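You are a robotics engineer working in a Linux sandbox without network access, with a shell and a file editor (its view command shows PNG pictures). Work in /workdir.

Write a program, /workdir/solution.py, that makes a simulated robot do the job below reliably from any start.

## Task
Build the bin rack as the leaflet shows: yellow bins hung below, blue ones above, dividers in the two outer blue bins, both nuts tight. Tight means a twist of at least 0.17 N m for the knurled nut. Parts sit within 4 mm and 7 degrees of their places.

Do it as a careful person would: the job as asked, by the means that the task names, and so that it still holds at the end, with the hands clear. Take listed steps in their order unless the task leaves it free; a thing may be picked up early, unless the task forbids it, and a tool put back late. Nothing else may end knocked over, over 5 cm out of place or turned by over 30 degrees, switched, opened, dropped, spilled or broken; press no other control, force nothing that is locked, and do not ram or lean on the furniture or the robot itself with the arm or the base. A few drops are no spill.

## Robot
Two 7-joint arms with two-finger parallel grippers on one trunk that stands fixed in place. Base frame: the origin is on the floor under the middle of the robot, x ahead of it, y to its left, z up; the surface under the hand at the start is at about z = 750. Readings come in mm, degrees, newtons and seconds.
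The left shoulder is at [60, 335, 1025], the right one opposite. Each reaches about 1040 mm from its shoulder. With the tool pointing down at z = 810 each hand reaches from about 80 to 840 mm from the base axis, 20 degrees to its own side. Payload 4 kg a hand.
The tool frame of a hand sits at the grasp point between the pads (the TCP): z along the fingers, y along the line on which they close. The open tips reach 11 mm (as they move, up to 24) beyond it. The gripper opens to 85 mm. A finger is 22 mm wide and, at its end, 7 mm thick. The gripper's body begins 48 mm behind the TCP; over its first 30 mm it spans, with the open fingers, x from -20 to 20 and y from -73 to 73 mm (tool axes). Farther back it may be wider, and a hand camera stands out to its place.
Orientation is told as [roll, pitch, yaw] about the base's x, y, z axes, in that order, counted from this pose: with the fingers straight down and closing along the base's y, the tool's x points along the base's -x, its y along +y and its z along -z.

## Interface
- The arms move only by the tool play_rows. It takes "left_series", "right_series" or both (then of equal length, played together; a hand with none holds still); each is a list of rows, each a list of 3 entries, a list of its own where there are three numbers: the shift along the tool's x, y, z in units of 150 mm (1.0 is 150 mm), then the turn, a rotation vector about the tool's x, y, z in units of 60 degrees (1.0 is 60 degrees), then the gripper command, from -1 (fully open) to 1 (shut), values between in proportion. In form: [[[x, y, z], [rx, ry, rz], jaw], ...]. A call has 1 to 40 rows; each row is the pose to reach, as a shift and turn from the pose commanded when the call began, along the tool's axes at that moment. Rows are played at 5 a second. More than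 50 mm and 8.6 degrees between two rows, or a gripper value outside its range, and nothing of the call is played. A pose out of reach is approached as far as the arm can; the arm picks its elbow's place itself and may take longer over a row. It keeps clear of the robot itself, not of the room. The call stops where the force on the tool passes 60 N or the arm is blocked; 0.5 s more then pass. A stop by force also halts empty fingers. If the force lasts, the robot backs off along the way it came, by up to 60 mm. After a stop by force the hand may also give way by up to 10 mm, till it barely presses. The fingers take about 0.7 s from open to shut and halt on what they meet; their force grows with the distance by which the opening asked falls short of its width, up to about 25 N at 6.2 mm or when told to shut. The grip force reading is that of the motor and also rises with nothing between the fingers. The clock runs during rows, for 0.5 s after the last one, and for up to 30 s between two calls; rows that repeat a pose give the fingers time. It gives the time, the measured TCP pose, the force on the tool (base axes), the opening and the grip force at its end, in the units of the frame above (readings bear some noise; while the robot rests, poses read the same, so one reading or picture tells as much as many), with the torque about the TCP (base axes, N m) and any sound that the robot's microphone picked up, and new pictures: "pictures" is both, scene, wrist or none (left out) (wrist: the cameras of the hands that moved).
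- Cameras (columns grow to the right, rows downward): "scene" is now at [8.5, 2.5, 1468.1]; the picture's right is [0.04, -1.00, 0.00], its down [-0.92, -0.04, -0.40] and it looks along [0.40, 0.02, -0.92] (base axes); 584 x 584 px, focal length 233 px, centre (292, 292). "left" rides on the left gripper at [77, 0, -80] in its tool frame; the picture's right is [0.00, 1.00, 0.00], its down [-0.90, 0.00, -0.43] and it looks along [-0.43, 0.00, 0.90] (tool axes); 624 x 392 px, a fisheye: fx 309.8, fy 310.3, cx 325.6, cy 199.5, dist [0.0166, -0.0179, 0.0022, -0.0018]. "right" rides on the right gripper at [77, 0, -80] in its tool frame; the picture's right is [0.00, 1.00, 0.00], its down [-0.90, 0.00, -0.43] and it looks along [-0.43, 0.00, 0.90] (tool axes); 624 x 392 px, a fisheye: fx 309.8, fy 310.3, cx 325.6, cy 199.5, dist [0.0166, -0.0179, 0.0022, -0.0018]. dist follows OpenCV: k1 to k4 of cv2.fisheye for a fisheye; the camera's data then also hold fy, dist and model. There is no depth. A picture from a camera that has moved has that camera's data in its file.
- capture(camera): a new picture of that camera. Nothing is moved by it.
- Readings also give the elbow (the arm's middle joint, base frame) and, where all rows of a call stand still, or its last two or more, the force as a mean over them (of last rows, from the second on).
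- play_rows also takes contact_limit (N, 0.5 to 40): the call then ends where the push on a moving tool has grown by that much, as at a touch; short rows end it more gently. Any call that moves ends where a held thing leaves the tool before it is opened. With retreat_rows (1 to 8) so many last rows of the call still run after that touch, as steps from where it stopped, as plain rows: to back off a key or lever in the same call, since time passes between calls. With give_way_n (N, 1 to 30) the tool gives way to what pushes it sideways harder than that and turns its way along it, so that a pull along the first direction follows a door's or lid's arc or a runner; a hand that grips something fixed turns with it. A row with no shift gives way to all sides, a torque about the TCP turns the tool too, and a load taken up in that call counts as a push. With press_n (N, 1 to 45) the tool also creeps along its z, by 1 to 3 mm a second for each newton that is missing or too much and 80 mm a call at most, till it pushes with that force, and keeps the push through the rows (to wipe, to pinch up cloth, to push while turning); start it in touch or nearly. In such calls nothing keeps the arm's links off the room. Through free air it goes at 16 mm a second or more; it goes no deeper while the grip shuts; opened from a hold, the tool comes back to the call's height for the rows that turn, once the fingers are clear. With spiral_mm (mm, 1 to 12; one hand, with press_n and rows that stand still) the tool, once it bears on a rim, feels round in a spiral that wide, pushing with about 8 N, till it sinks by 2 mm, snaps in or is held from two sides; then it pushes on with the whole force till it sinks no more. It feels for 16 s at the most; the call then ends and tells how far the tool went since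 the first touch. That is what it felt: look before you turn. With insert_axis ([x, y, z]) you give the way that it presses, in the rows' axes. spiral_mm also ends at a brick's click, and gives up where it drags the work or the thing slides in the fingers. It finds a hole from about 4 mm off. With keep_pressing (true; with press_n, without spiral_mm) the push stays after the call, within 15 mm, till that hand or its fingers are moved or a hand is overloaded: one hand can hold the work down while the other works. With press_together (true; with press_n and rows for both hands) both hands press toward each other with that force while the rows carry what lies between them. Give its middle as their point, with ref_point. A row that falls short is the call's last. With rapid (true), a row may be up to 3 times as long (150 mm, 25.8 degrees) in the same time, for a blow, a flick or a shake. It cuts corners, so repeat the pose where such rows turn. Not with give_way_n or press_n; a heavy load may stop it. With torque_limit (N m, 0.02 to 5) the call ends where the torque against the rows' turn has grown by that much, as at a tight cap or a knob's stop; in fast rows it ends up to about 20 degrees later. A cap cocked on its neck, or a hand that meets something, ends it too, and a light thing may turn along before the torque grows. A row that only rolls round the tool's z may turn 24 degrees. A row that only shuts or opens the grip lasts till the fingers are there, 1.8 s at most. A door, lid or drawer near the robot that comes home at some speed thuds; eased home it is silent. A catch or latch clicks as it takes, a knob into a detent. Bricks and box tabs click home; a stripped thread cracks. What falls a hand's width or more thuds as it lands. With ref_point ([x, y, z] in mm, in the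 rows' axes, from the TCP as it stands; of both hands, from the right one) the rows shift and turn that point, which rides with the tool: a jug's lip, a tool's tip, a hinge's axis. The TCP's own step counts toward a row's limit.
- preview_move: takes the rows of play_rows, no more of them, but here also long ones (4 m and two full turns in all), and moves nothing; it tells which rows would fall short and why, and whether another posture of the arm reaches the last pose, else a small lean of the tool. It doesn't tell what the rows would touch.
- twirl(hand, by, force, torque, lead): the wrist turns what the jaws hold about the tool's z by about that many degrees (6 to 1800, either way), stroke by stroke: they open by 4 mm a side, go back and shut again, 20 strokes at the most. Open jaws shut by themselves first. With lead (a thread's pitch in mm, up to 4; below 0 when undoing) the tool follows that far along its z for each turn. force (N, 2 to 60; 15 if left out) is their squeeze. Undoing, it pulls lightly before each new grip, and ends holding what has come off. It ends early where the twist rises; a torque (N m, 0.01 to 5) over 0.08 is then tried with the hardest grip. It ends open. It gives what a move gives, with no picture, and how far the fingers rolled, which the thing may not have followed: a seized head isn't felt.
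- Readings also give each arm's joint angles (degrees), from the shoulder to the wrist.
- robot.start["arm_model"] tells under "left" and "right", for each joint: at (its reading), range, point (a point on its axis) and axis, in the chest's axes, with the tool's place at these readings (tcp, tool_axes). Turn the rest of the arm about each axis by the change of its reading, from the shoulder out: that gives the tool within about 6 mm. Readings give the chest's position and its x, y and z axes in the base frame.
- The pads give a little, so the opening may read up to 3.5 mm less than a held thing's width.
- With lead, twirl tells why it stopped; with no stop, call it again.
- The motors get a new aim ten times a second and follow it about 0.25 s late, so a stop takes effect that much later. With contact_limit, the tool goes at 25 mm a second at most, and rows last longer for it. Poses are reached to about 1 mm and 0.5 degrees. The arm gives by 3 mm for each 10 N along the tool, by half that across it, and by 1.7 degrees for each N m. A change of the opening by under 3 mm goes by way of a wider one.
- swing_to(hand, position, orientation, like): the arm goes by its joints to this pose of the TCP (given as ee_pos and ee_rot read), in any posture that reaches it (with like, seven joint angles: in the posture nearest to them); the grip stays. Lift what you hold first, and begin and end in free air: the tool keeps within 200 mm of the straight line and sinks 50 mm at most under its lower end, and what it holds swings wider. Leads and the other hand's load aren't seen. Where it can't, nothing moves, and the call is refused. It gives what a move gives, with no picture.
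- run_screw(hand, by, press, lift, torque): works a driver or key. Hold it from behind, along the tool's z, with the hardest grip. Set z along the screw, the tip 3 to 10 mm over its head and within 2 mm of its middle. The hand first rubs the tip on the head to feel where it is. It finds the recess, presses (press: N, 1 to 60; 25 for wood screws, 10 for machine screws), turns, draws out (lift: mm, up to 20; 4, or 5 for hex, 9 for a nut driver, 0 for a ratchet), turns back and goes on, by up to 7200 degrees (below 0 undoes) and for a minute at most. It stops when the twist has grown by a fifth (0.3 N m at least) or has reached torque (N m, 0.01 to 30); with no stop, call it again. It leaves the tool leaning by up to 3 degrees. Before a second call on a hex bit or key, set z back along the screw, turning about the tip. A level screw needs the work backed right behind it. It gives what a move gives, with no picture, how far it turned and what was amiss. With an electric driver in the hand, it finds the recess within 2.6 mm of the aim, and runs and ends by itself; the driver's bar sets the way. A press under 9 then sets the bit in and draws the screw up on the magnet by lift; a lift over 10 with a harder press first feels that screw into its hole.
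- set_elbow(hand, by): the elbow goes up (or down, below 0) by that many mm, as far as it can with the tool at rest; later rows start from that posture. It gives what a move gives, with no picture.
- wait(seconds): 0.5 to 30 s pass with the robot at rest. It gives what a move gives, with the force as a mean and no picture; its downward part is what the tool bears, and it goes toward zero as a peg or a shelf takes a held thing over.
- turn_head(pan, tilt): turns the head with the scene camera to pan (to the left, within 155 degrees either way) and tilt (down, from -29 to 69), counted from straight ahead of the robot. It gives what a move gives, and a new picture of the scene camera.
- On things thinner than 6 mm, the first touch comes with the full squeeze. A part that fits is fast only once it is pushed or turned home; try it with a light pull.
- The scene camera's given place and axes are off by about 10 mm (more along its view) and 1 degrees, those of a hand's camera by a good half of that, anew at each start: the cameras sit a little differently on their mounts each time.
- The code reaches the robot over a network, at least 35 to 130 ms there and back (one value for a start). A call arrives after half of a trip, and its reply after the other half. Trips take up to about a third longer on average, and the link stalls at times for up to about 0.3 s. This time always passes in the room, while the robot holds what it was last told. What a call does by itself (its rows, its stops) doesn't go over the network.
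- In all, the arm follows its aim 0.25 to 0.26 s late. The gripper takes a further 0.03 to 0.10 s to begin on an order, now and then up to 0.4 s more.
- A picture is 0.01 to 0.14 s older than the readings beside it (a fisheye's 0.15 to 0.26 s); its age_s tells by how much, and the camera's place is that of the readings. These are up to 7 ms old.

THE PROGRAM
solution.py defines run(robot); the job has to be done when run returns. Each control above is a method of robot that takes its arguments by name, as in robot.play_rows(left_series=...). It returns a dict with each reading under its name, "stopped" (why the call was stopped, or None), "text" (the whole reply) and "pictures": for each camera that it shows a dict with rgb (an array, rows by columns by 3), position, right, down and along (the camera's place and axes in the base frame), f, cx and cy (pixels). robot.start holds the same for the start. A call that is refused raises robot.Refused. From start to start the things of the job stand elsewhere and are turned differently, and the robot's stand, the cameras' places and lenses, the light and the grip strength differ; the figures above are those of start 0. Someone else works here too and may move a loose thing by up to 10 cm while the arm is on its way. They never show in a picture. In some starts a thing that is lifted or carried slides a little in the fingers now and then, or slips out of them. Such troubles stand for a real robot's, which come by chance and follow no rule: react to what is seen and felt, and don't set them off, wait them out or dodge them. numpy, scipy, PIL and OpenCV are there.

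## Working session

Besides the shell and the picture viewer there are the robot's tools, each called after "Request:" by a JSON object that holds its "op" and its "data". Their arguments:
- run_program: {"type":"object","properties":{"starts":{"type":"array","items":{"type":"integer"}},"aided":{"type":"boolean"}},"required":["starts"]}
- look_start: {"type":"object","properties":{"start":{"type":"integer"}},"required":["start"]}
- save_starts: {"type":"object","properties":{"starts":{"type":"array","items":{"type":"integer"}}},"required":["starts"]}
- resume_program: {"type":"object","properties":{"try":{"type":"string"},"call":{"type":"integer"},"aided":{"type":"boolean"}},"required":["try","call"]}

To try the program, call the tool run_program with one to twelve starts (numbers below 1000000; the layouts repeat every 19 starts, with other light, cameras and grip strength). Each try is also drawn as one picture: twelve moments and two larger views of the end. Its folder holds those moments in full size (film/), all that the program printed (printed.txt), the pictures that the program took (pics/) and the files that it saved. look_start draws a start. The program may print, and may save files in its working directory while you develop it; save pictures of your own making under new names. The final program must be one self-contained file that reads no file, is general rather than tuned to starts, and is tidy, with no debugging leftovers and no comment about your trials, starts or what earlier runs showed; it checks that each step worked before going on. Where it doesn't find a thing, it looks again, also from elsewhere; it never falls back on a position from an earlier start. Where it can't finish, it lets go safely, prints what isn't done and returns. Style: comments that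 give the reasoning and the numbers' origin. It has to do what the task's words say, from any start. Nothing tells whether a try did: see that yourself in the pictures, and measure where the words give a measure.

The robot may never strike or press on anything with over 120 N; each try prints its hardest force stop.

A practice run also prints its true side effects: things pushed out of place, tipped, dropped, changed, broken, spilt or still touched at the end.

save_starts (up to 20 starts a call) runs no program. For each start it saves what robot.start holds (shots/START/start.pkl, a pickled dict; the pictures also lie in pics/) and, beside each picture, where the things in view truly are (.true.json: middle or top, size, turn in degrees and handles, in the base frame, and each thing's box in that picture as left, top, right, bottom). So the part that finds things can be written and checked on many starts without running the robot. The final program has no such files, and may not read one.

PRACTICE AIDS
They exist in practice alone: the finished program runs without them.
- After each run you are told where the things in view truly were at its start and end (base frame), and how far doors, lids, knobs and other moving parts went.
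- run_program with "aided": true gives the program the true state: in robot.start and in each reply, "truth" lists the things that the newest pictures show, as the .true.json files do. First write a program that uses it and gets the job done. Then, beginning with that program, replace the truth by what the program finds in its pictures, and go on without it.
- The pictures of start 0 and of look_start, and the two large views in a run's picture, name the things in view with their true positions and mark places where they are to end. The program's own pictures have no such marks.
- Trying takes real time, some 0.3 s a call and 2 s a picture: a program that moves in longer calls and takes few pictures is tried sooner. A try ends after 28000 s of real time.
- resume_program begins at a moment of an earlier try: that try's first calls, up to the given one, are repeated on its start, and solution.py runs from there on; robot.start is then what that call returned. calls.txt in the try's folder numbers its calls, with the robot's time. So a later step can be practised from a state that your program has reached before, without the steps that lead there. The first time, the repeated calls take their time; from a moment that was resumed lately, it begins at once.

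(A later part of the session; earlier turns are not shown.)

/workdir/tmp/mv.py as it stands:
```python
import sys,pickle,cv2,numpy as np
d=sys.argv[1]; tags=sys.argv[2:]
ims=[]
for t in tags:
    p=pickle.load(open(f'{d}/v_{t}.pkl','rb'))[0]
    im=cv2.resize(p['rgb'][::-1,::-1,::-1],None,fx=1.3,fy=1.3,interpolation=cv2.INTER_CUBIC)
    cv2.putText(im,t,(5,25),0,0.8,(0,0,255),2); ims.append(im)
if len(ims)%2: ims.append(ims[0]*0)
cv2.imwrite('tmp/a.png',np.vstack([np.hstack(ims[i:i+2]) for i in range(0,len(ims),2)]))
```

```bash
cd /workdir; cat runs/004_start0/printed.txt | grep -v "^\['stopped'" | cut -c1-900
```

```text
  >> None | ['time_s: 2.0', 'left_ee_pos: [450.0, 399.1, 1000.6]', 'left_ee_rot: [-0.1, 0.0, 0.0]', 'left_force: [-0.4, -0.2, 0.2]', 'left_moment: [0.01, 0.0, -0.02]', 'left_gripper_width: 85.1', 'left_grip_force: 0.1', 'left_joint angles: [-42.8, 20.0, -43.8, 97.0, 14.5, 68.9, 175.4]', 'left_elbow: [156.4, 429.6, 1420.7]', "left joints allow a turn about the tool's z of: [50.0, -360.0]"]
{'stopped': None, 'text': 'left hand would fall short: row 8, 9, 10, 11, 12, 13, 14, 15 (row 8: joint 6, 7 at its end (1 is at the shoulder); short by 1.0 mm and 9.0 degrees; another posture of the arm reaches the last pose)', 'left hand would fall short': 'row 8, 9, 10, 11, 12, 13, 14, 15 (row 8: joint 6, 7 at its end (1 is at the shoulder); short by 1.0 mm and 9.0 degrees; another posture of the arm reaches the last pose)', 'pictures': {}}
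{'stopped': None, 'text': 'left hand would fall short: row 1 (row 1: joint 6, 7 at its end (1 is at the shoulder); short by 1.0 mm and 65.0 degrees; another posture of the arm reaches the last pose)', 'left hand would fall short': 'row 1 (row 1: joint 6, 7 at its end (1 is at the shoulder); short by 1.0 mm and 65.0 degrees; another posture of the arm reaches the last pose)', 'pictures': {}}
  >> None | ['time_s: 4.5', 'left_ee_pos: [448.4, 398.3, 999.3]', 'left_ee_rot: [0.3, -0.4, -55.4]', 'left_force: [-0.2, -0.4, 0.4]', 'left_moment: [0.0, -0.02, 0.02]', 'left_gripper_width: 85.1', 'left_grip_force: 0.1', 'left_joint angles: [-48.7, 72.3, -122.3, 97.8, 65.7, 117.3, 175.3]', 'left_elbow: [313.6, 638.9, 1157.6]', 'left hand out of reach, approached as far as the arm can: row 8 (row 8: joint 6, 7 at its end (1 is at the shoulder); short by 2.0 mm and 8.0 degrees)', "left joints allow a turn about the tool's z of: [0.0, -360.0]"]
  >> None | ['time_s: 5.3', 'left_ee_pos: [448.2, 398.0, 999.3]', 'left_ee_rot: [0.3, -0.2, -55.5]', 'left_force: [-0.1, -0.2, 0.0]', 'left_mean force: [-0.1, -0.19, 0.29]', 'left_moment: [0.02, 0.01, 0.01]', 'left_gripper_width: 85.1', 'left_grip_force: 0.0', 'left_joint angles: [-48.6, 72.2, -122.2, 97.7, 65.7, 117.3, 175.2]', 'left_elbow: [313.6, 638.9, 1157.6]', "left joints allow a turn about the tool's z of: [0.0, -360.0]"]
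  >> None | ['time_s: 6.1', 'left_ee_pos: [447.1, 396.9, 1008.7]', 'left_ee_rot: [0.4, -0.2, -55.5]', 'left_force: [0.3, -0.3, 0.7]', 'left_moment: [0.0, 0.0, 0.01]', 'left_gripper_width: 85.1', 'left_grip_force: 0.1', 'left_joint angles: [-48.5, 71.2, -122.6, 96.8, 64.9, 117.8, 175.4]', 'left_elbow: [310.1, 637.4, 1167.6]', 'left hand out of reach, approached as far as the arm can: row 1 (row 1: joint 6, 7 at its end (1 is at the shoulder); short by 21.0 mm and 0.0 degrees)', "left joints allow a turn about the tool's z of: [0.0, -360.0]"]
  >> None | ['time_s: 20.1', 'left_ee_pos: [450.0, 400.0, 1000.1]', 'left_ee_rot: [-0.2, -0.1, -90.2]', 'left_force: [-0.1, 0.4, 0.4]', 'left_moment: [-0.04, -0.04, -0.01]', 'left_gripper_width: 85.1', 'left_grip_force: 0.0', 'left_joint angles: [-29.4, 16.7, -24.8, 97.3, 7.4, 67.8, -87.0]', 'left_elbow: [160.3, 393.1, 1429.6]']
  >> None | ['time_s: 25.0', 'left_ee_pos: [449.5, 399.9, 1000.3]', 'left_ee_rot: [-0.2, -0.2, 179.9]', 'left_force: [0.7, 0.6, -0.5]', 'left_moment: [0.03, 0.01, -0.01]', 'left_gripper_width: 85.1', 'left_grip_force: 0.0', 'left_joint angles: [-42.2, 19.9, -43.2, 97.0, 14.6, 69.0, -4.5]', 'left_elbow: [156.3, 428.4, 1420.4]']
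  >> None | ['time_s: 31.1', 'left_ee_pos: [450.0, 600.2, 999.8]', 'left_ee_rot: [-0.2, 0.3, 90.0]', 'left_force: [1.0, 0.0, 0.3]', 'left_moment: [-0.04, 0.0, 0.01]', 'left_gripper_width: 85.1', 'left_grip_force: 0.0', 'left_joint angles: [-66.2, 34.4, -53.6, 82.1, 27.5, 77.3, 101.5]', 'left_elbow: [147.1, 548.0, 1374.2]']
  >> None | ['time_s: 32.5', 'left_ee_pos: [450.3, 599.8, 821.4]', 'left_ee_rot: [0.0, 0.3, 90.0]', 'left_force: [0.2, -0.3, 0.8]', 'left_moment: [-0.01, 0.0, 0.01]', 'left_gripper_width: 85.1', 'left_grip_force: 0.0', 'left_joint angles: [-61.3, 46.2, -43.3, 97.3, 38.2, 52.5, 92.5]', 'left_elbow: [195.8, 594.7, 1317.8]', "left joints allow a turn about the tool's z of: [100.0, -350.0]"]
  >> stopped in row 5 (left hand): the force on the tool changed by as much as was asked; the commanded pose now lies on the row's line, as far along as the tool got | ['time_s: 35.9', 'left_ee_pos: [449.0, 599.7, 760.9]', 'left_ee_rot: [-0.1, 0.2, 90.0]', 'left_force: [0.9, -0.6, 0.9]', 'left_moment: [0.04, 0.03, 0.01]', 'left_gripper_width: 85.1', 'left_grip_force: 0.0', 'left_joint angles: [-58.6, 51.4, -38.2, 99.8, 43.1, 44.7, 88.7]', 'left_elbow: [221.6, 614.8, 1290.3]', "left joints allow a turn about the tool's z of: [100.0, -350.0]", "stopped in row 5 (left hand): the force on the tool changed by as much as was asked; the commanded pose now lies on the row's line, as far along as the tool got"]
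  >> None | ['time_s: 37.0', 'left_ee_pos: [449.0, 599.8, 760.9]', 'left_ee_rot: [-0.1, 0.2, 90.0]', 'left_force: [-1.3, -0.6, 1.1]', 'left_mean force: [-0.12, -0.3, 0.36]', 'left_moment: [0.02, 0.02, 0.01]', 'left_gripper_width: 85.1', 'left_grip_force: 0.0', 'left_joint angles: [-58.6, 51.4, -38.3, 99.8, 43.1, 44.6, 88.7]', 'left_elbow: [221.6, 614.8, 1290.3]']
  >> None | ['time_s: 38.0', 'left_ee_pos: [449.0, 599.8, 760.9]', 'left_ee_rot: [-0.1, 0.2, 90.0]', 'left_force: [-0.2, 0.0, 0.0]', 'left_mean force: [-0.26, -0.04, 0.42]', 'left_moment: [0.0, 0.01, -0.01]', 'left_gripper_width: 85.1', 'left_grip_force: 0.0', 'left_joint angles: [-58.6, 51.4, -38.3, 99.8, 43.1, 44.6, 88.7]', 'left_elbow: [221.6, 614.8, 1290.3]', "left joints allow a turn about the tool's z of: [100.0, -350.0]"]
  >> None | ['time_s: 39.0', 'left_ee_pos: [448.9, 600.1, 790.4]', 'left_ee_rot: [-0.2, 0.2, 90.0]', 'left_force: [-0.5, -0.3, -0.6]', 'left_moment: [-0.02, 0.0, -0.01]', 'left_gripper_width: 85.1', 'left_grip_force: 0.0', 'left_joint angles: [-59.9, 48.6, -40.6, 98.9, 40.5, 48.1, 90.8]', 'left_elbow: [211.8, 603.4, 1306.9]', "left joints allow a turn about the tool's z of: [100.0, -350.0]"]
  >> None | ['time_s: 40.0', 'left_ee_pos: [448.9, 600.1, 790.4]', 'left_ee_rot: [-0.2, 0.2, 90.0]', 'left_force: [1.2, -0.2, -0.5]', 'left_mean force: [-0.09, -0.1, -0.2]', 'left_moment: [-0.01, 0.02, -0.02]', 'left_gripper_width: 64.4', 'left_grip_force: 0.2', 'left_joint angles: [-59.9, 48.6, -40.6, 98.9, 40.5, 48.1, 90.8]', 'left_elbow: [211.8, 603.4, 1306.9]', "left joints allow a turn about the tool's z of: [100.0, -350.0]"]
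  >> None | ['time_s: 41.0', 'left_ee_pos: [448.9, 600.1, 790.5]', 'left_ee_rot: [-0.2, 0.2, 90.0]', 'left_force: [0.4, 0.0, 0.7]', 'left_mean force: [-0.22, -0.01, 0.09]', 'left_moment: [-0.02, 0.0, 0.0]', 'left_gripper_width: 42.6', 'left_grip_force: 0.1', 'left_joint angles: [-59.9, 48.6, -40.6, 98.9, 40.5, 48.1, 90.8]', 'left_elbow: [211.8, 603.4, 1306.9]', "left joints allow a turn about the tool's z of: [100.0, -350.0]"]
  >> None | ['time_s: 42.0', 'left_ee_pos: [448.9, 600.1, 790.4]', 'left_ee_rot: [-0.2, 0.2, 90.0]', 'left_force: [0.2, 0.1, 0.9]', 'left_mean force: [-0.1, -0.17, -0.06]', 'left_moment: [0.0, 0.01, -0.02]', 'left_gripper_width: 21.2', 'left_grip_force: 0.0', 'left_joint angles: [-59.9, 48.6, -40.6, 98.9, 40.5, 48.1, 90.8]', 'left_elbow: [211.8, 603.4, 1306.9]', "left joints allow a turn about the tool's z of: [100.0, -350.0]"]
  >> None | ['time_s: 43.0', 'left_ee_pos: [448.9, 600.1, 790.4]', 'left_ee_rot: [-0.2, 0.2, 90.0]', 'left_force: [0.8, 0.3, 0.9]', 'left_mean force: [0.28, 0.14, 0.14]', 'left_moment: [0.0, 0.02, -0.03]', 'left_gripper_width: 8.5', 'left_grip_force: 0.1', 'left_joint angles: [-59.9, 48.6, -40.6, 98.9, 40.5, 48.1, 90.8]', 'left_elbow: [211.8, 603.4, 1306.9]', "left joints allow a turn about the tool's z of: [100.0, -350.0]"]
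  >> None | ['time_s: 44.0', 'left_ee_pos: [448.9, 600.1, 790.4]', 'left_ee_rot: [-0.2, 0.2, 90.0]', 'left_force: [0.2, 0.0, 0.0]', 'left_mean force: [0.16, -0.23, 0.02]', 'left_moment: [0.01, 0.01, 0.02]', 'left_gripper_width: 0.0', 'left_grip_force: 20.2', 'left_joint angles: [-59.9, 48.6, -40.6, 98.9, 40.5, 48.1, 90.8]', 'left_elbow: [211.8, 603.4, 1306.9]', "left joints allow a turn about the tool's z of: [100.0, -350.0]"]
  >> stopped in row 2 (left hand): the force on the tool changed by as much as was asked; the commanded pose now lies on the row's line, as far along as the tool got | ['time_s: 45.6', 'left_ee_pos: [450.5, 598.9, 773.9]', 'left_ee_rot: [-0.1, 0.2, 90.0]', 'left_force: [0.5, -1.0, 0.8]', 'left_moment: [0.0, -0.02, 0.0]', 'left_gripper_width: 0.0', 'left_grip_force: 20.1', 'left_joint angles: [-58.9, 50.1, -39.1, 99.3, 41.7, 46.1, 89.7]', 'left_elbow: [219.9, 608.9, 1299.3]', "left joints allow a turn about the tool's z of: [100.0, -350.0]", "stopped in row 2 (left hand): the force on the tool changed by as much as was asked; the commanded pose now lies on the row's line, as far along as the tool got"]
  >> None | ['time_s: 46.6', 'left_ee_pos: [450.9, 600.3, 804.5]', 'left_ee_rot: [0.1, 0.1, 90.0]', 'left_force: [0.0, 0.1, 0.4]', 'left_moment: [0.04, -0.01, 0.0]', 'left_gripper_width: 0.0', 'left_grip_force: 20.0', 'left_joint angles: [-59.9, 47.4, -41.2, 98.0, 39.1, 50.1, 91.7]', 'left_elbow: [206.3, 601.7, 1312.9]', "left joints allow a turn about the tool's z of: [100.0, -350.0]"]
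```

```bash
cd /workdir; cat > dev/base1.py <<'E'
import numpy as np, cv2, pickle
from scipy.spatial.transform import Rotation as Rot
R0=np.diag([-1.,1,-1])
def rpy(r,p,y): return Rot.from_euler('xyz',[r,p,y],degrees=True).as_matrix()@R0
class Bot:
    def __init__(s,robot):
        s.r=robot; s.last=robot.start; s.jaw={h:1-robot.start[h+'_gripper_width']/42.5 for h in('left','right')}
        for h in s.jaw: s.jaw[h]=float(np.clip(s.jaw[h],-1,1))
        s.cmd={h:s.pose(h) for h in s.jaw}
        s.ang={h:np.array(s.last[h+'_ee_rot'],float) for h in s.jaw}
        for h in s.jaw: s.unwrap(h)
    def unwrap(s,h):
        a=np.array(s.last[h+'_ee_rot'],float); q7=s.last[h+'_joint angles'][6]
        est=(165-q7) if h=='left' else (q7-155)
        a[2]+=360*round((est-a[2])/360); s.ang[h]=a
    def pose(s,h): return np.array(s.last[h+'_ee_pos'],float), rpy(*s.last[h+'_ee_rot'])
    def go(s,h,p,a,jaw=None,step=40,astep=8,hold=0,**kw):
        p=np.array(p,float); a=np.array(a,float)
        if jaw is not None: s.jaw[h]=float(jaw)
        while True:
            p0,Rc=s.cmd[h]; a0=s.ang[h]
            n=int(max(1,np.ceil(np.linalg.norm(p-p0)/step),np.ceil(np.linalg.norm(a-a0)/astep)))
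            m=min(n,40-hold)
            if np.linalg.norm(a-a0)*m/n>165: m=int(165*n/np.linalg.norm(a-a0))
            rows=[]
            for i in range(1,m+1):
                pi=p0+(p-p0)*i/n; ai=a0+(a-a0)*i/n; Ri=rpy(*ai)
                rows.append([list(Rc.T@(pi-p0)/150),list(Rot.from_matrix(Rc.T@Ri).as_rotvec(degrees=True)/60),s.jaw[h]])
            rows+=[rows[-1]]*hold
            s.last=s.r.play_rows(**{h+'_series':rows},**kw)
            if s.last['stopped'] or 'out of reach' in s.last['text']:
                if not (s.last['stopped'] and 'as was asked' in s.last['stopped']): print('STOPPED',s.last['stopped'],[l for l in s.last['text'].split('\n') if 'out of' in l])
                s.cmd[h]=s.pose(h); s.unwrap(h); return s.last
            s.cmd[h]=(pi,Ri); s.ang[h]=ai
            if m==n: return s.last
    def up(s,h,z): return s.go(h,[*s.cmd[h][0][:2],z],s.ang[h])
    def snap(s,c):
        r=s.r.capture(camera=c); return r['pictures'][c]
def look(b,h,target,dist,yaw,pitch,tag,up=-12,safe=1000):
    R=rpy(0,pitch,yaw)
    a=np.radians(25.6+up)
    al=R@np.array([-np.sin(a),0,np.cos(a)])
    cam=np.array(target)-al*dist
    p=cam-R@np.array([77,0,-80.])
    if safe:
        b.up(h,safe); b.go(h,[p[0],p[1],safe],[0,pitch,yaw])
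    r=b.go(h,p,[0,pitch,yaw],hold=2,pictures='wrist')
    pic=r['pictures'][h]
    print(tag,np.round(p),r[h+'_ee_pos'],r[h+'_ee_rot'])
    pickle.dump((pic,r[h+'_ee_pos'],r[h+'_ee_rot']),open(f'v_{tag}.pkl','wb'))
E
cat dev/base1.py > solution.py; cat >> solution.py <<'E'
def run(robot):
    b=Bot(robot)
    for i,(t,yaw,pitch,d) in enumerate([([575,214,790],0,10,160),([575,214,790],0,-25,170),([575,214,790],90,10,160),([575,214,790],90,-30,150),([598,214,790],180,-30,130),([598,214,790],140,-30,130),
          ([570,366,780],180,-40,130),([570,366,780],270,-40,130),([560,130,770],150,-20,230)]):
        look(b,'left',t,d,yaw,pitch,f'l{i}')
    b.up('left',1050);b.go('left',[450,400,1050],[0,0,90])
    for i,(t,yaw,pitch,d) in enumerate([([300,-370,790],0,10,150),([300,-370,790],0,-35,130),([450,-370,790],0,10,170),([600,-370,790],-180,10,150),([580,-270,770],-180,10,170),([330,-192,770],0,10,150),([330,-192,770],0,-35,130),
          ([350,-420,780],-270,-40,140),([450,-420,780],-270,-40,140),([550,-420,780],-270,-40,140),([450,-420,780],-270,-30,240),
          ([350,-330,780],-90,-40,140),([450,-330,780],-90,-30,160),([590,-270,770],-130,-30,130),
          ([520,-175,830],0,-35,200),([520,-175,900],0,-40,130),([520,-175,900],0,10,150),([511,-21,800],-10,0,320)]):
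        look(b,'right',t,d,yaw,pitch,f'r{i}',safe=1020)
E
```

```text
(no output)
```

Request:
{"op": "run_program", "data": {"starts": [0]}}

```text
start 0: the program ran to its end; ended at 151 s after 87 calls; force stops 0; side effects: none; picture: runs/005_start0/film.png
truly, at the start (base frame, mm): rack foot middle [511.0, -21.0, 830.0], turned -98.0 degrees; bin rail middle [449.0, -329.0, 779.0], turned 2.0 degrees; small bin middle [376.0, 461.0, 770.0], turned 141.0 degrees; small bin middle [458.0, 290.0, 778.0], turned -90.0 degrees; small bin middle [458.0, 214.0, 778.0], turned -90.0 degrees; small bin middle [570.0, 290.0, 778.0], turned -90.0 degrees; spacer sleeve middle [329.0, -27.0, 768.0], turned 36.0 degrees; bin divider middle [553.0, 214.0, 782.0], turned -90.0 degrees; bin rail middle [451.0, -377.0, 779.0], turned 2.0 degrees; small bin middle [346.0, 290.0, 778.0], turned -90.0 degrees; small bin middle [346.0, 214.0, 778.0], turned -90.0 degrees; small bin middle [458.0, 366.0, 778.0], turned -90.0 degrees; small bin middle [570.0, 366.0, 778.0], turned -90.0 degrees; spacer sleeve middle [330.0, -192.0, 768.0], turned -146.0 degrees; bin divider middle [598.0, 214.0, 782.0], turned -90.0 degrees; header sign middle [452.0, -425.0, 784.0], turned 2.0 degrees
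truly, at the end (base frame, mm): rack foot middle [511.0, -21.0, 830.0], turned -98.0 degrees; bin rail middle [449.0, -329.0, 779.0], turned 2.0 degrees; small bin middle [376.0, 461.0, 770.0], turned 141.0 degrees; small bin middle [458.0, 290.0, 778.0], turned -90.0 degrees; small bin middle [458.0, 214.0, 778.0], turned -90.0 degrees; small bin middle [570.0, 290.0, 778.0], turned -90.0 degrees; spacer sleeve middle [329.0, -27.0, 768.0], turned 36.0 degrees; bin divider middle [553.0, 214.0, 782.0], turned -90.0 degrees; bin rail middle [451.0, -377.0, 779.0], turned 2.0 degrees; small bin middle [346.0, 290.0, 778.0], turned -90.0 degrees; small bin middle [346.0, 214.0, 778.0], turned -90.0 degrees; small bin middle [458.0, 366.0, 778.0], turned -90.0 degrees; small bin middle [570.0, 366.0, 778.0], turned -90.0 degrees; spacer sleeve middle [392.0, -134.0, 768.0], turned -147.0 degrees; bin divider middle [598.0, 214.0, 782.0], turned -90.0 degrees; header sign middle [452.0, -425.0, 784.0], turned 2.0 degrees
 [547.5, -372.2, 849.9] [0.1, 10.0, -180.0]
r4 [ 529. -270.  848.] [528.4, -271.2, 847.5] [0.1, 10.0, -180.0]
r5 [ 383. -192.  828.] [381.4, -196.0, 826.4] [0.1, 10.0, 0.0]
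STOPPED None ['right hand out of reach, approached as far as the arm can: row 3 (row 3: joint 4 at its end (1 is at the shoulder); short by 21.0 mm and 0.0 degrees)']
r6 [ 341. -192.  835.] [341.2, -192.7, 931.2] [-0.3, -34.9, 0.2]
STOPPED None ['right hand out of reach, approached as far as the arm can: row 13 (row 13: joint 1, 6 at its end (1 is at the shoulder); short by 9.0 mm and 8.0 degrees)']
STOPPED None ['right hand out of reach, approached as far as the arm can: row 2 (row 2: joint 1, 6 at its end (1 is at the shoulder); short by 34.0 mm and 3.0 degrees)']
r7 [ 350. -422.  851.] [350.4, -409.0, 985.3] [0.2, -39.3, 102.7]
STOPPED None ['right hand out of reach, approached as far as the arm can: row 1 (row 1: joint 1, 6 at its end (1 is at the shoulder); short by 23.0 mm and 3.0 degrees)']
STOPPED None ['right hand out of reach, approached as far as the arm can: row 1 (row 1: joint 1, 6 at its end (1 is at the shoulder); short by 10.0 mm and 1.0 degrees)']
r8 [ 450. -422.  851.] [374.1, -408.0, 994.1] [0.4, -38.6, 99.4]
STOPPED None ['right hand out of reach, approached as far as the arm can: row 1 (row 1: joint 1, 6 at its end (1 is at the shoulder); short by 33.0 mm and 2.0 degrees)']
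STOPPED None ['right hand out of reach, approached as far as the arm can: row 1 (row 1: joint 1, 6 at its end (1 is at the shoulder); short by 12.0 mm and 1.0 degrees)']
r9 [ 550. -422.  851.] [392.8, -407.4, 1004.8] [0.4, -37.9, 98.4]
STOPPED None ['right hand out of reach, approached as far as the arm can: row 1 (row 1: joint 1, 6 at its end (1 is at the shoulder); short by 28.0 mm and 3.0 degrees)']
STOPPED None ['right hand out of reach, approached as far as the arm can: row 1 (row 1: joint 1, 6 at its end (1 is at the shoulder); short by 12.0 mm and 1.0 degrees)']
r10 [ 450. -479.  923.] [402.7, -418.3, 1003.0] [-0.1, -35.9, 97.2]
r11 [ 350. -328.  851.] [349.4, -329.2, 851.3] [0.1, -40.0, -90.3]
r12 [ 450. -326.  865.] [450.1, -328.2, 864.5] [-0.1, -30.3, -90.2]
r13 [ 579. -283.  833.] [580.0, -283.2, 835.6] [0.0, -30.1, -130.5]
r14 [ 479. -175.  941.] [481.5, -175.4, 941.0] [-0.3, -34.8, -0.1]
r15 [ 526. -175.  965.] [527.7, -174.7, 966.1] [-0.1, -40.0, -0.2]
r16 [ 573. -175.  958.] [572.6, -176.3, 958.3] [-0.2, 10.2, -0.3]
r17 [ 513.  -21. 1031.] [515.0, -20.2, 1030.7] [-0.2, 0.2, -10.0]
```

```bash
cd /workdir; python3 tmp/mv.py runs/005_start0 l0 l1 l3 l4 l5 l6 l7 l8
```

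```text
(no output)
```

View /workdir/tmp/a.png

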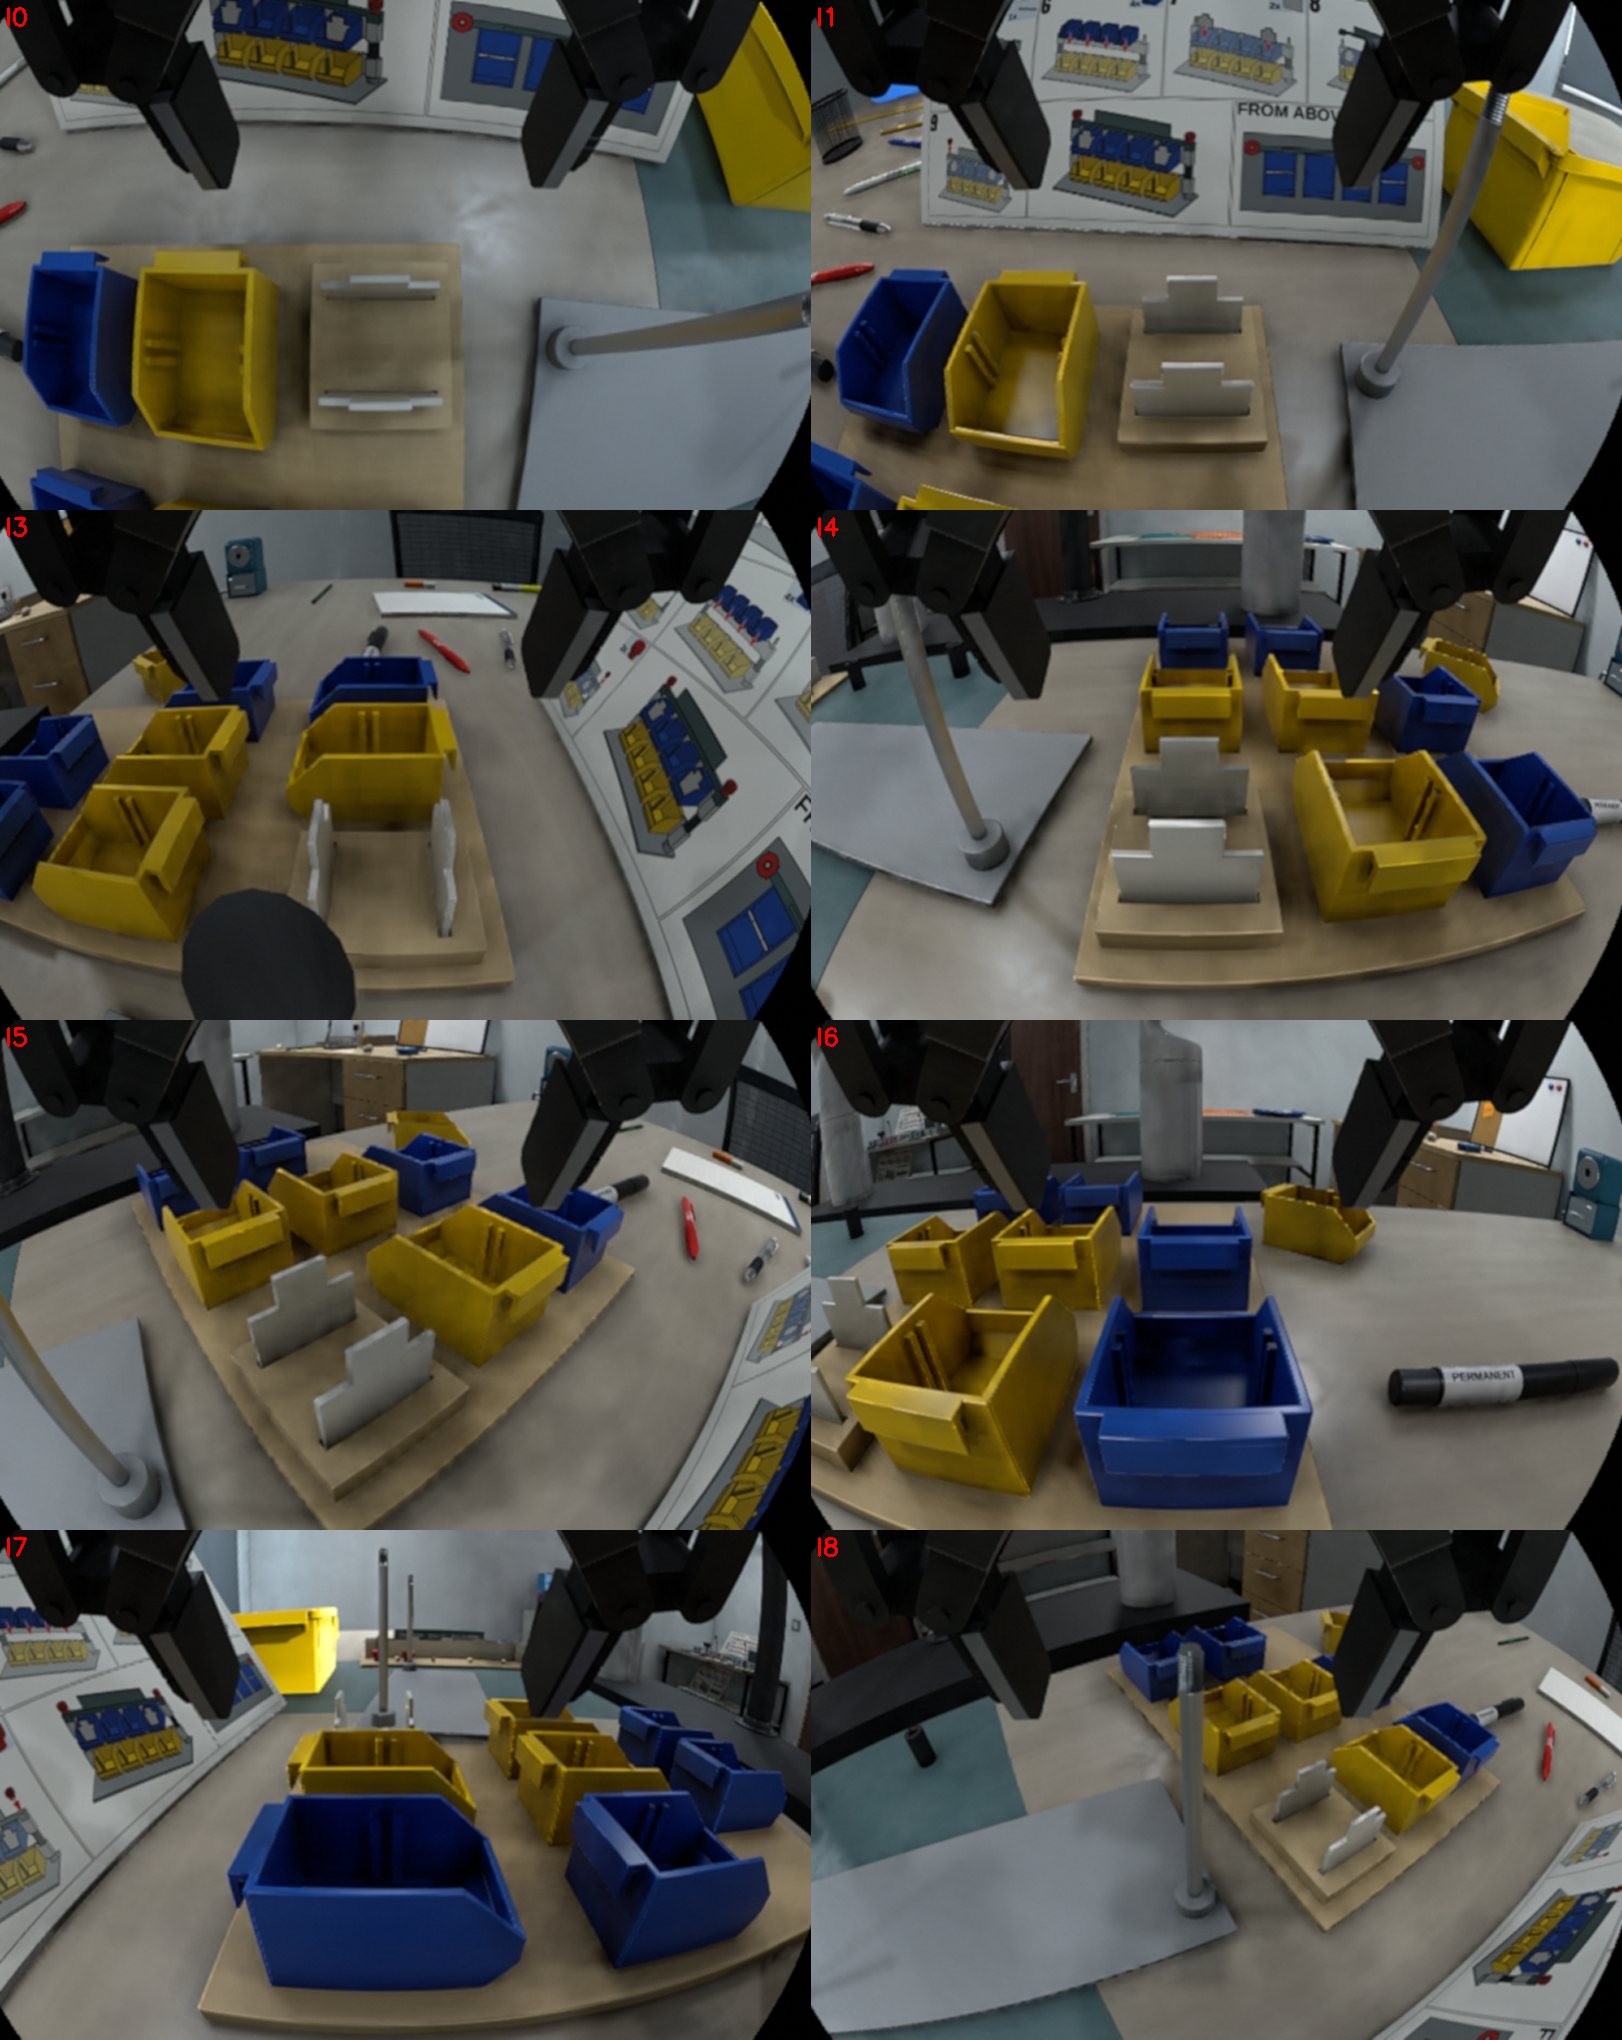

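```bash
cd /workdir; python3 tmp/mv.py runs/005_start0 r0 r1 r2 r4 r11 r12 r13 r15
```

```text
(no output)
```

View /workdir/tmp/a.png

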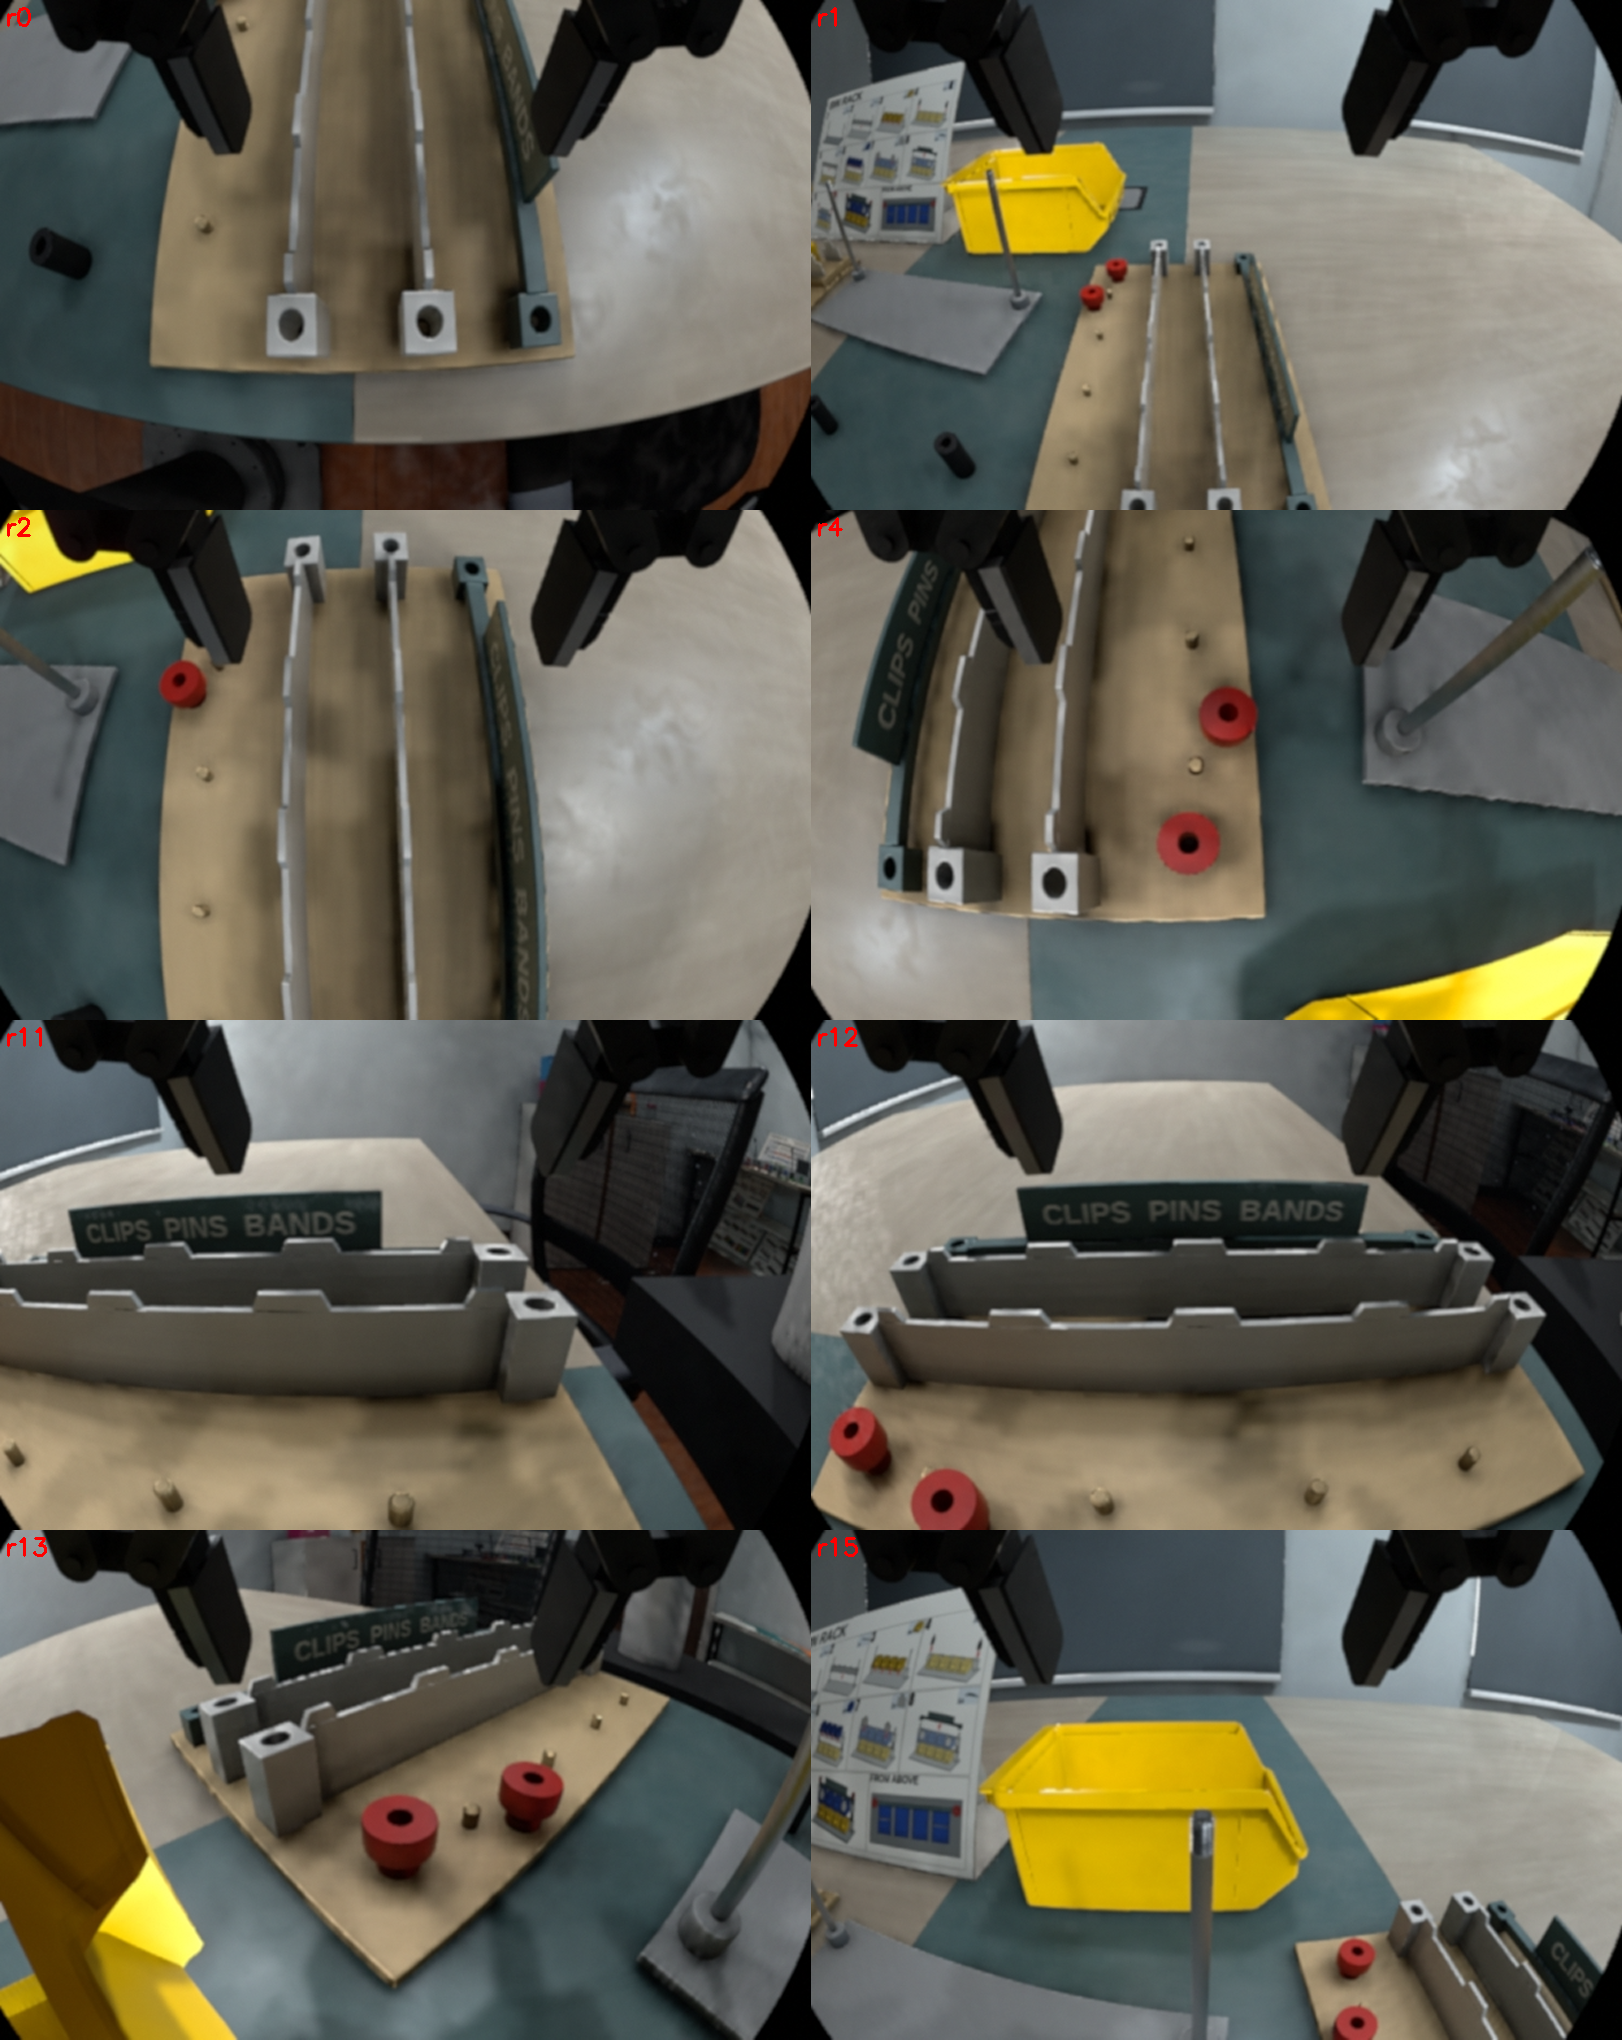

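```bash
cd /workdir; python3 tmp/mv.py runs/005_start0 r3 r5 r10 r14 r16 r17
```

```text
(no output)
```

View /workdir/tmp/a.png

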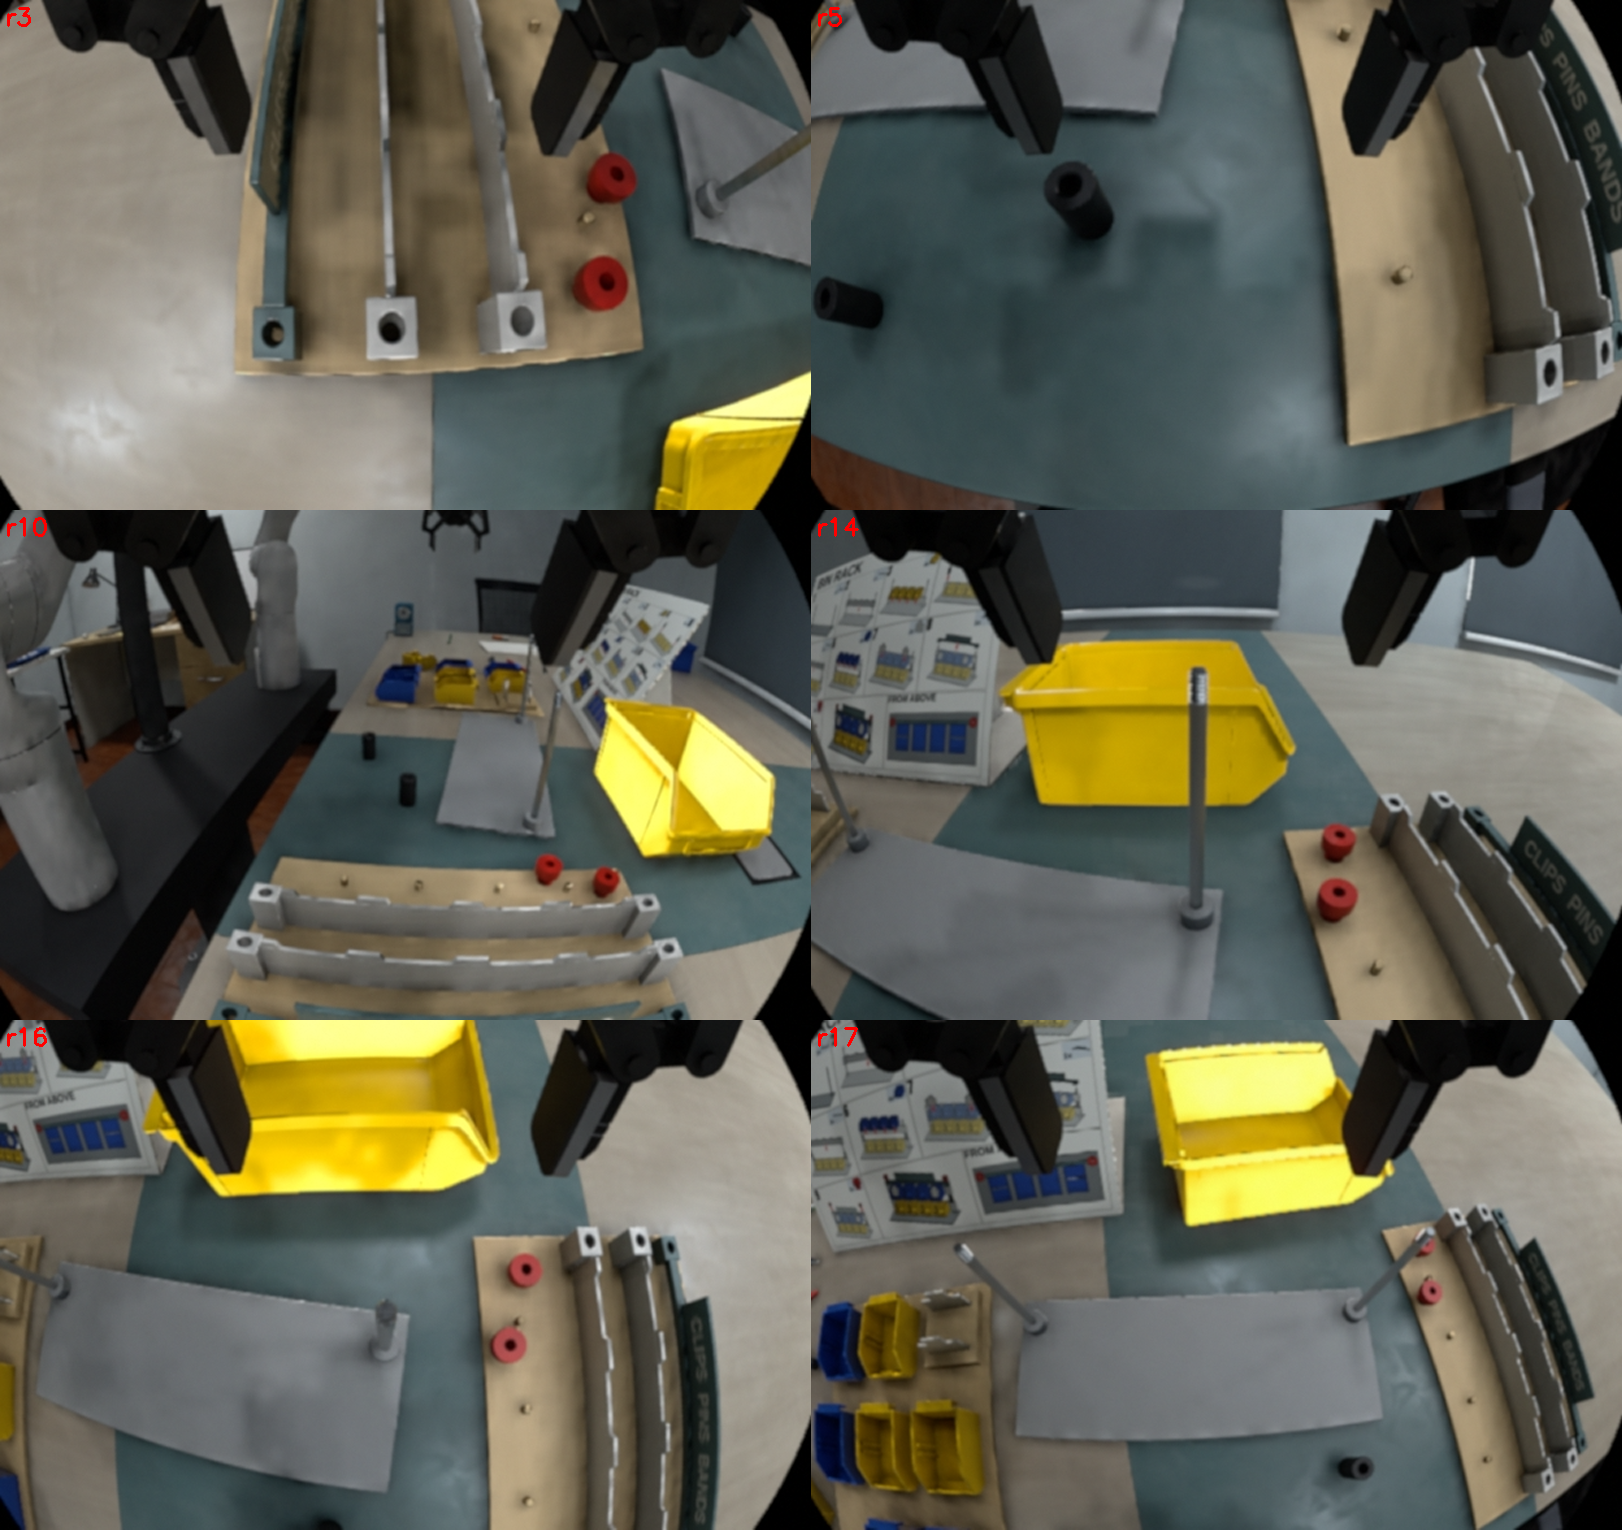

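Request:
{"op": "look_start", "data": {"start": 18}}

```text
time_s: 0.0
left_ee_pos: [488.3, 238.5, 1020.0]
left_ee_rot: [-0.2, -0.1, 0.0]
left_force: [0.2, 0.6, -0.1]
left_moment: [-0.02, -0.02, -0.01]
left_gripper_width: 85.2
left_grip_force: 0.0
left_joint angles: [-14.2, 23.5, -38.2, 87.2, 14.7, 74.3, 154.4]
left_elbow: [216.4, 377.1, 1411.5]
right_ee_pos: [442.4, -125.4, 1093.8]
right_ee_rot: [0.0, 0.0, 0.0]
right_force: [0.6, -0.8, 0.5]
right_moment: [-0.01, 0.01, -0.01]
right_gripper_width: 85.2
right_grip_force: 0.0
right_joint angles: [7.2, 19.3, -30.6, 77.0, 9.7, 86.2, 143.0]
right_elbow: [196.8, -320.6, 1422.0]
chest position: [-0.0, 0.0, 1024.9]
chest axes: [[1.0, -0.0002, 0.0], [0.0002, 1.0, 0.0], [0.0, 0.0, 1.0]]
head pan, tilt: [-0.4, 57.5]
pictures: runs/006_start18/pics/000_scene.png, runs/006_start18/pics/000_right.png, runs/006_start18/pics/000_left.png
```

View /workdir/runs/006_start18/pics/000_right.png

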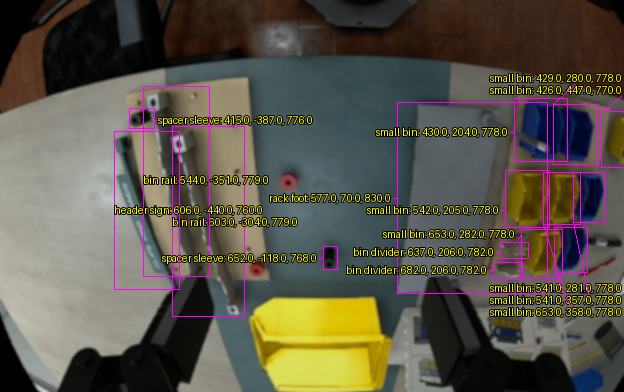

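```bash
cd /workdir; cat > tmp/m2.py <<'E'
import pickle,numpy as np,cv2,json,sys
def ortho(p,z=765,x=(250,900),y=(-700,600),s=2.0):
    X,Y=np.meshgrid(np.arange(x[1],x[0],-s),np.arange(y[1],y[0],-s),indexing='ij')
    P=np.stack([X,Y,X*0+z],-1)-p['position']
    c=P@np.array([p['right'],p['down'],p['along']]).T
    u=p['f']*c[...,0]/c[...,2]+p['cx']; v=p['f']*c[...,1]/c[...,2]+p['cy']
    return cv2.remap(p['rgb'],u.astype('f4'),v.astype('f4'),cv2.INTER_CUBIC)
ims=[]
for s in range(1,19):
    d=pickle.load(open(f'shots/{s}/start.pkl','rb'))
    im=ortho(d['pictures']['scene'],s=2.2); im=(255*(im/255.)**0.75).astype('u1')
    cv2.putText(im,str(s),(5,25),0,0.8,(255,0,0),2); ims.append(im)
M=np.vstack([np.hstack(ims[i*3:i*3+3]) for i in range(6)])
cv2.imwrite('tmp/a.png',M[:,:,::-1])
E
python3 tmp/m2.py
```

```text
(no output)
```

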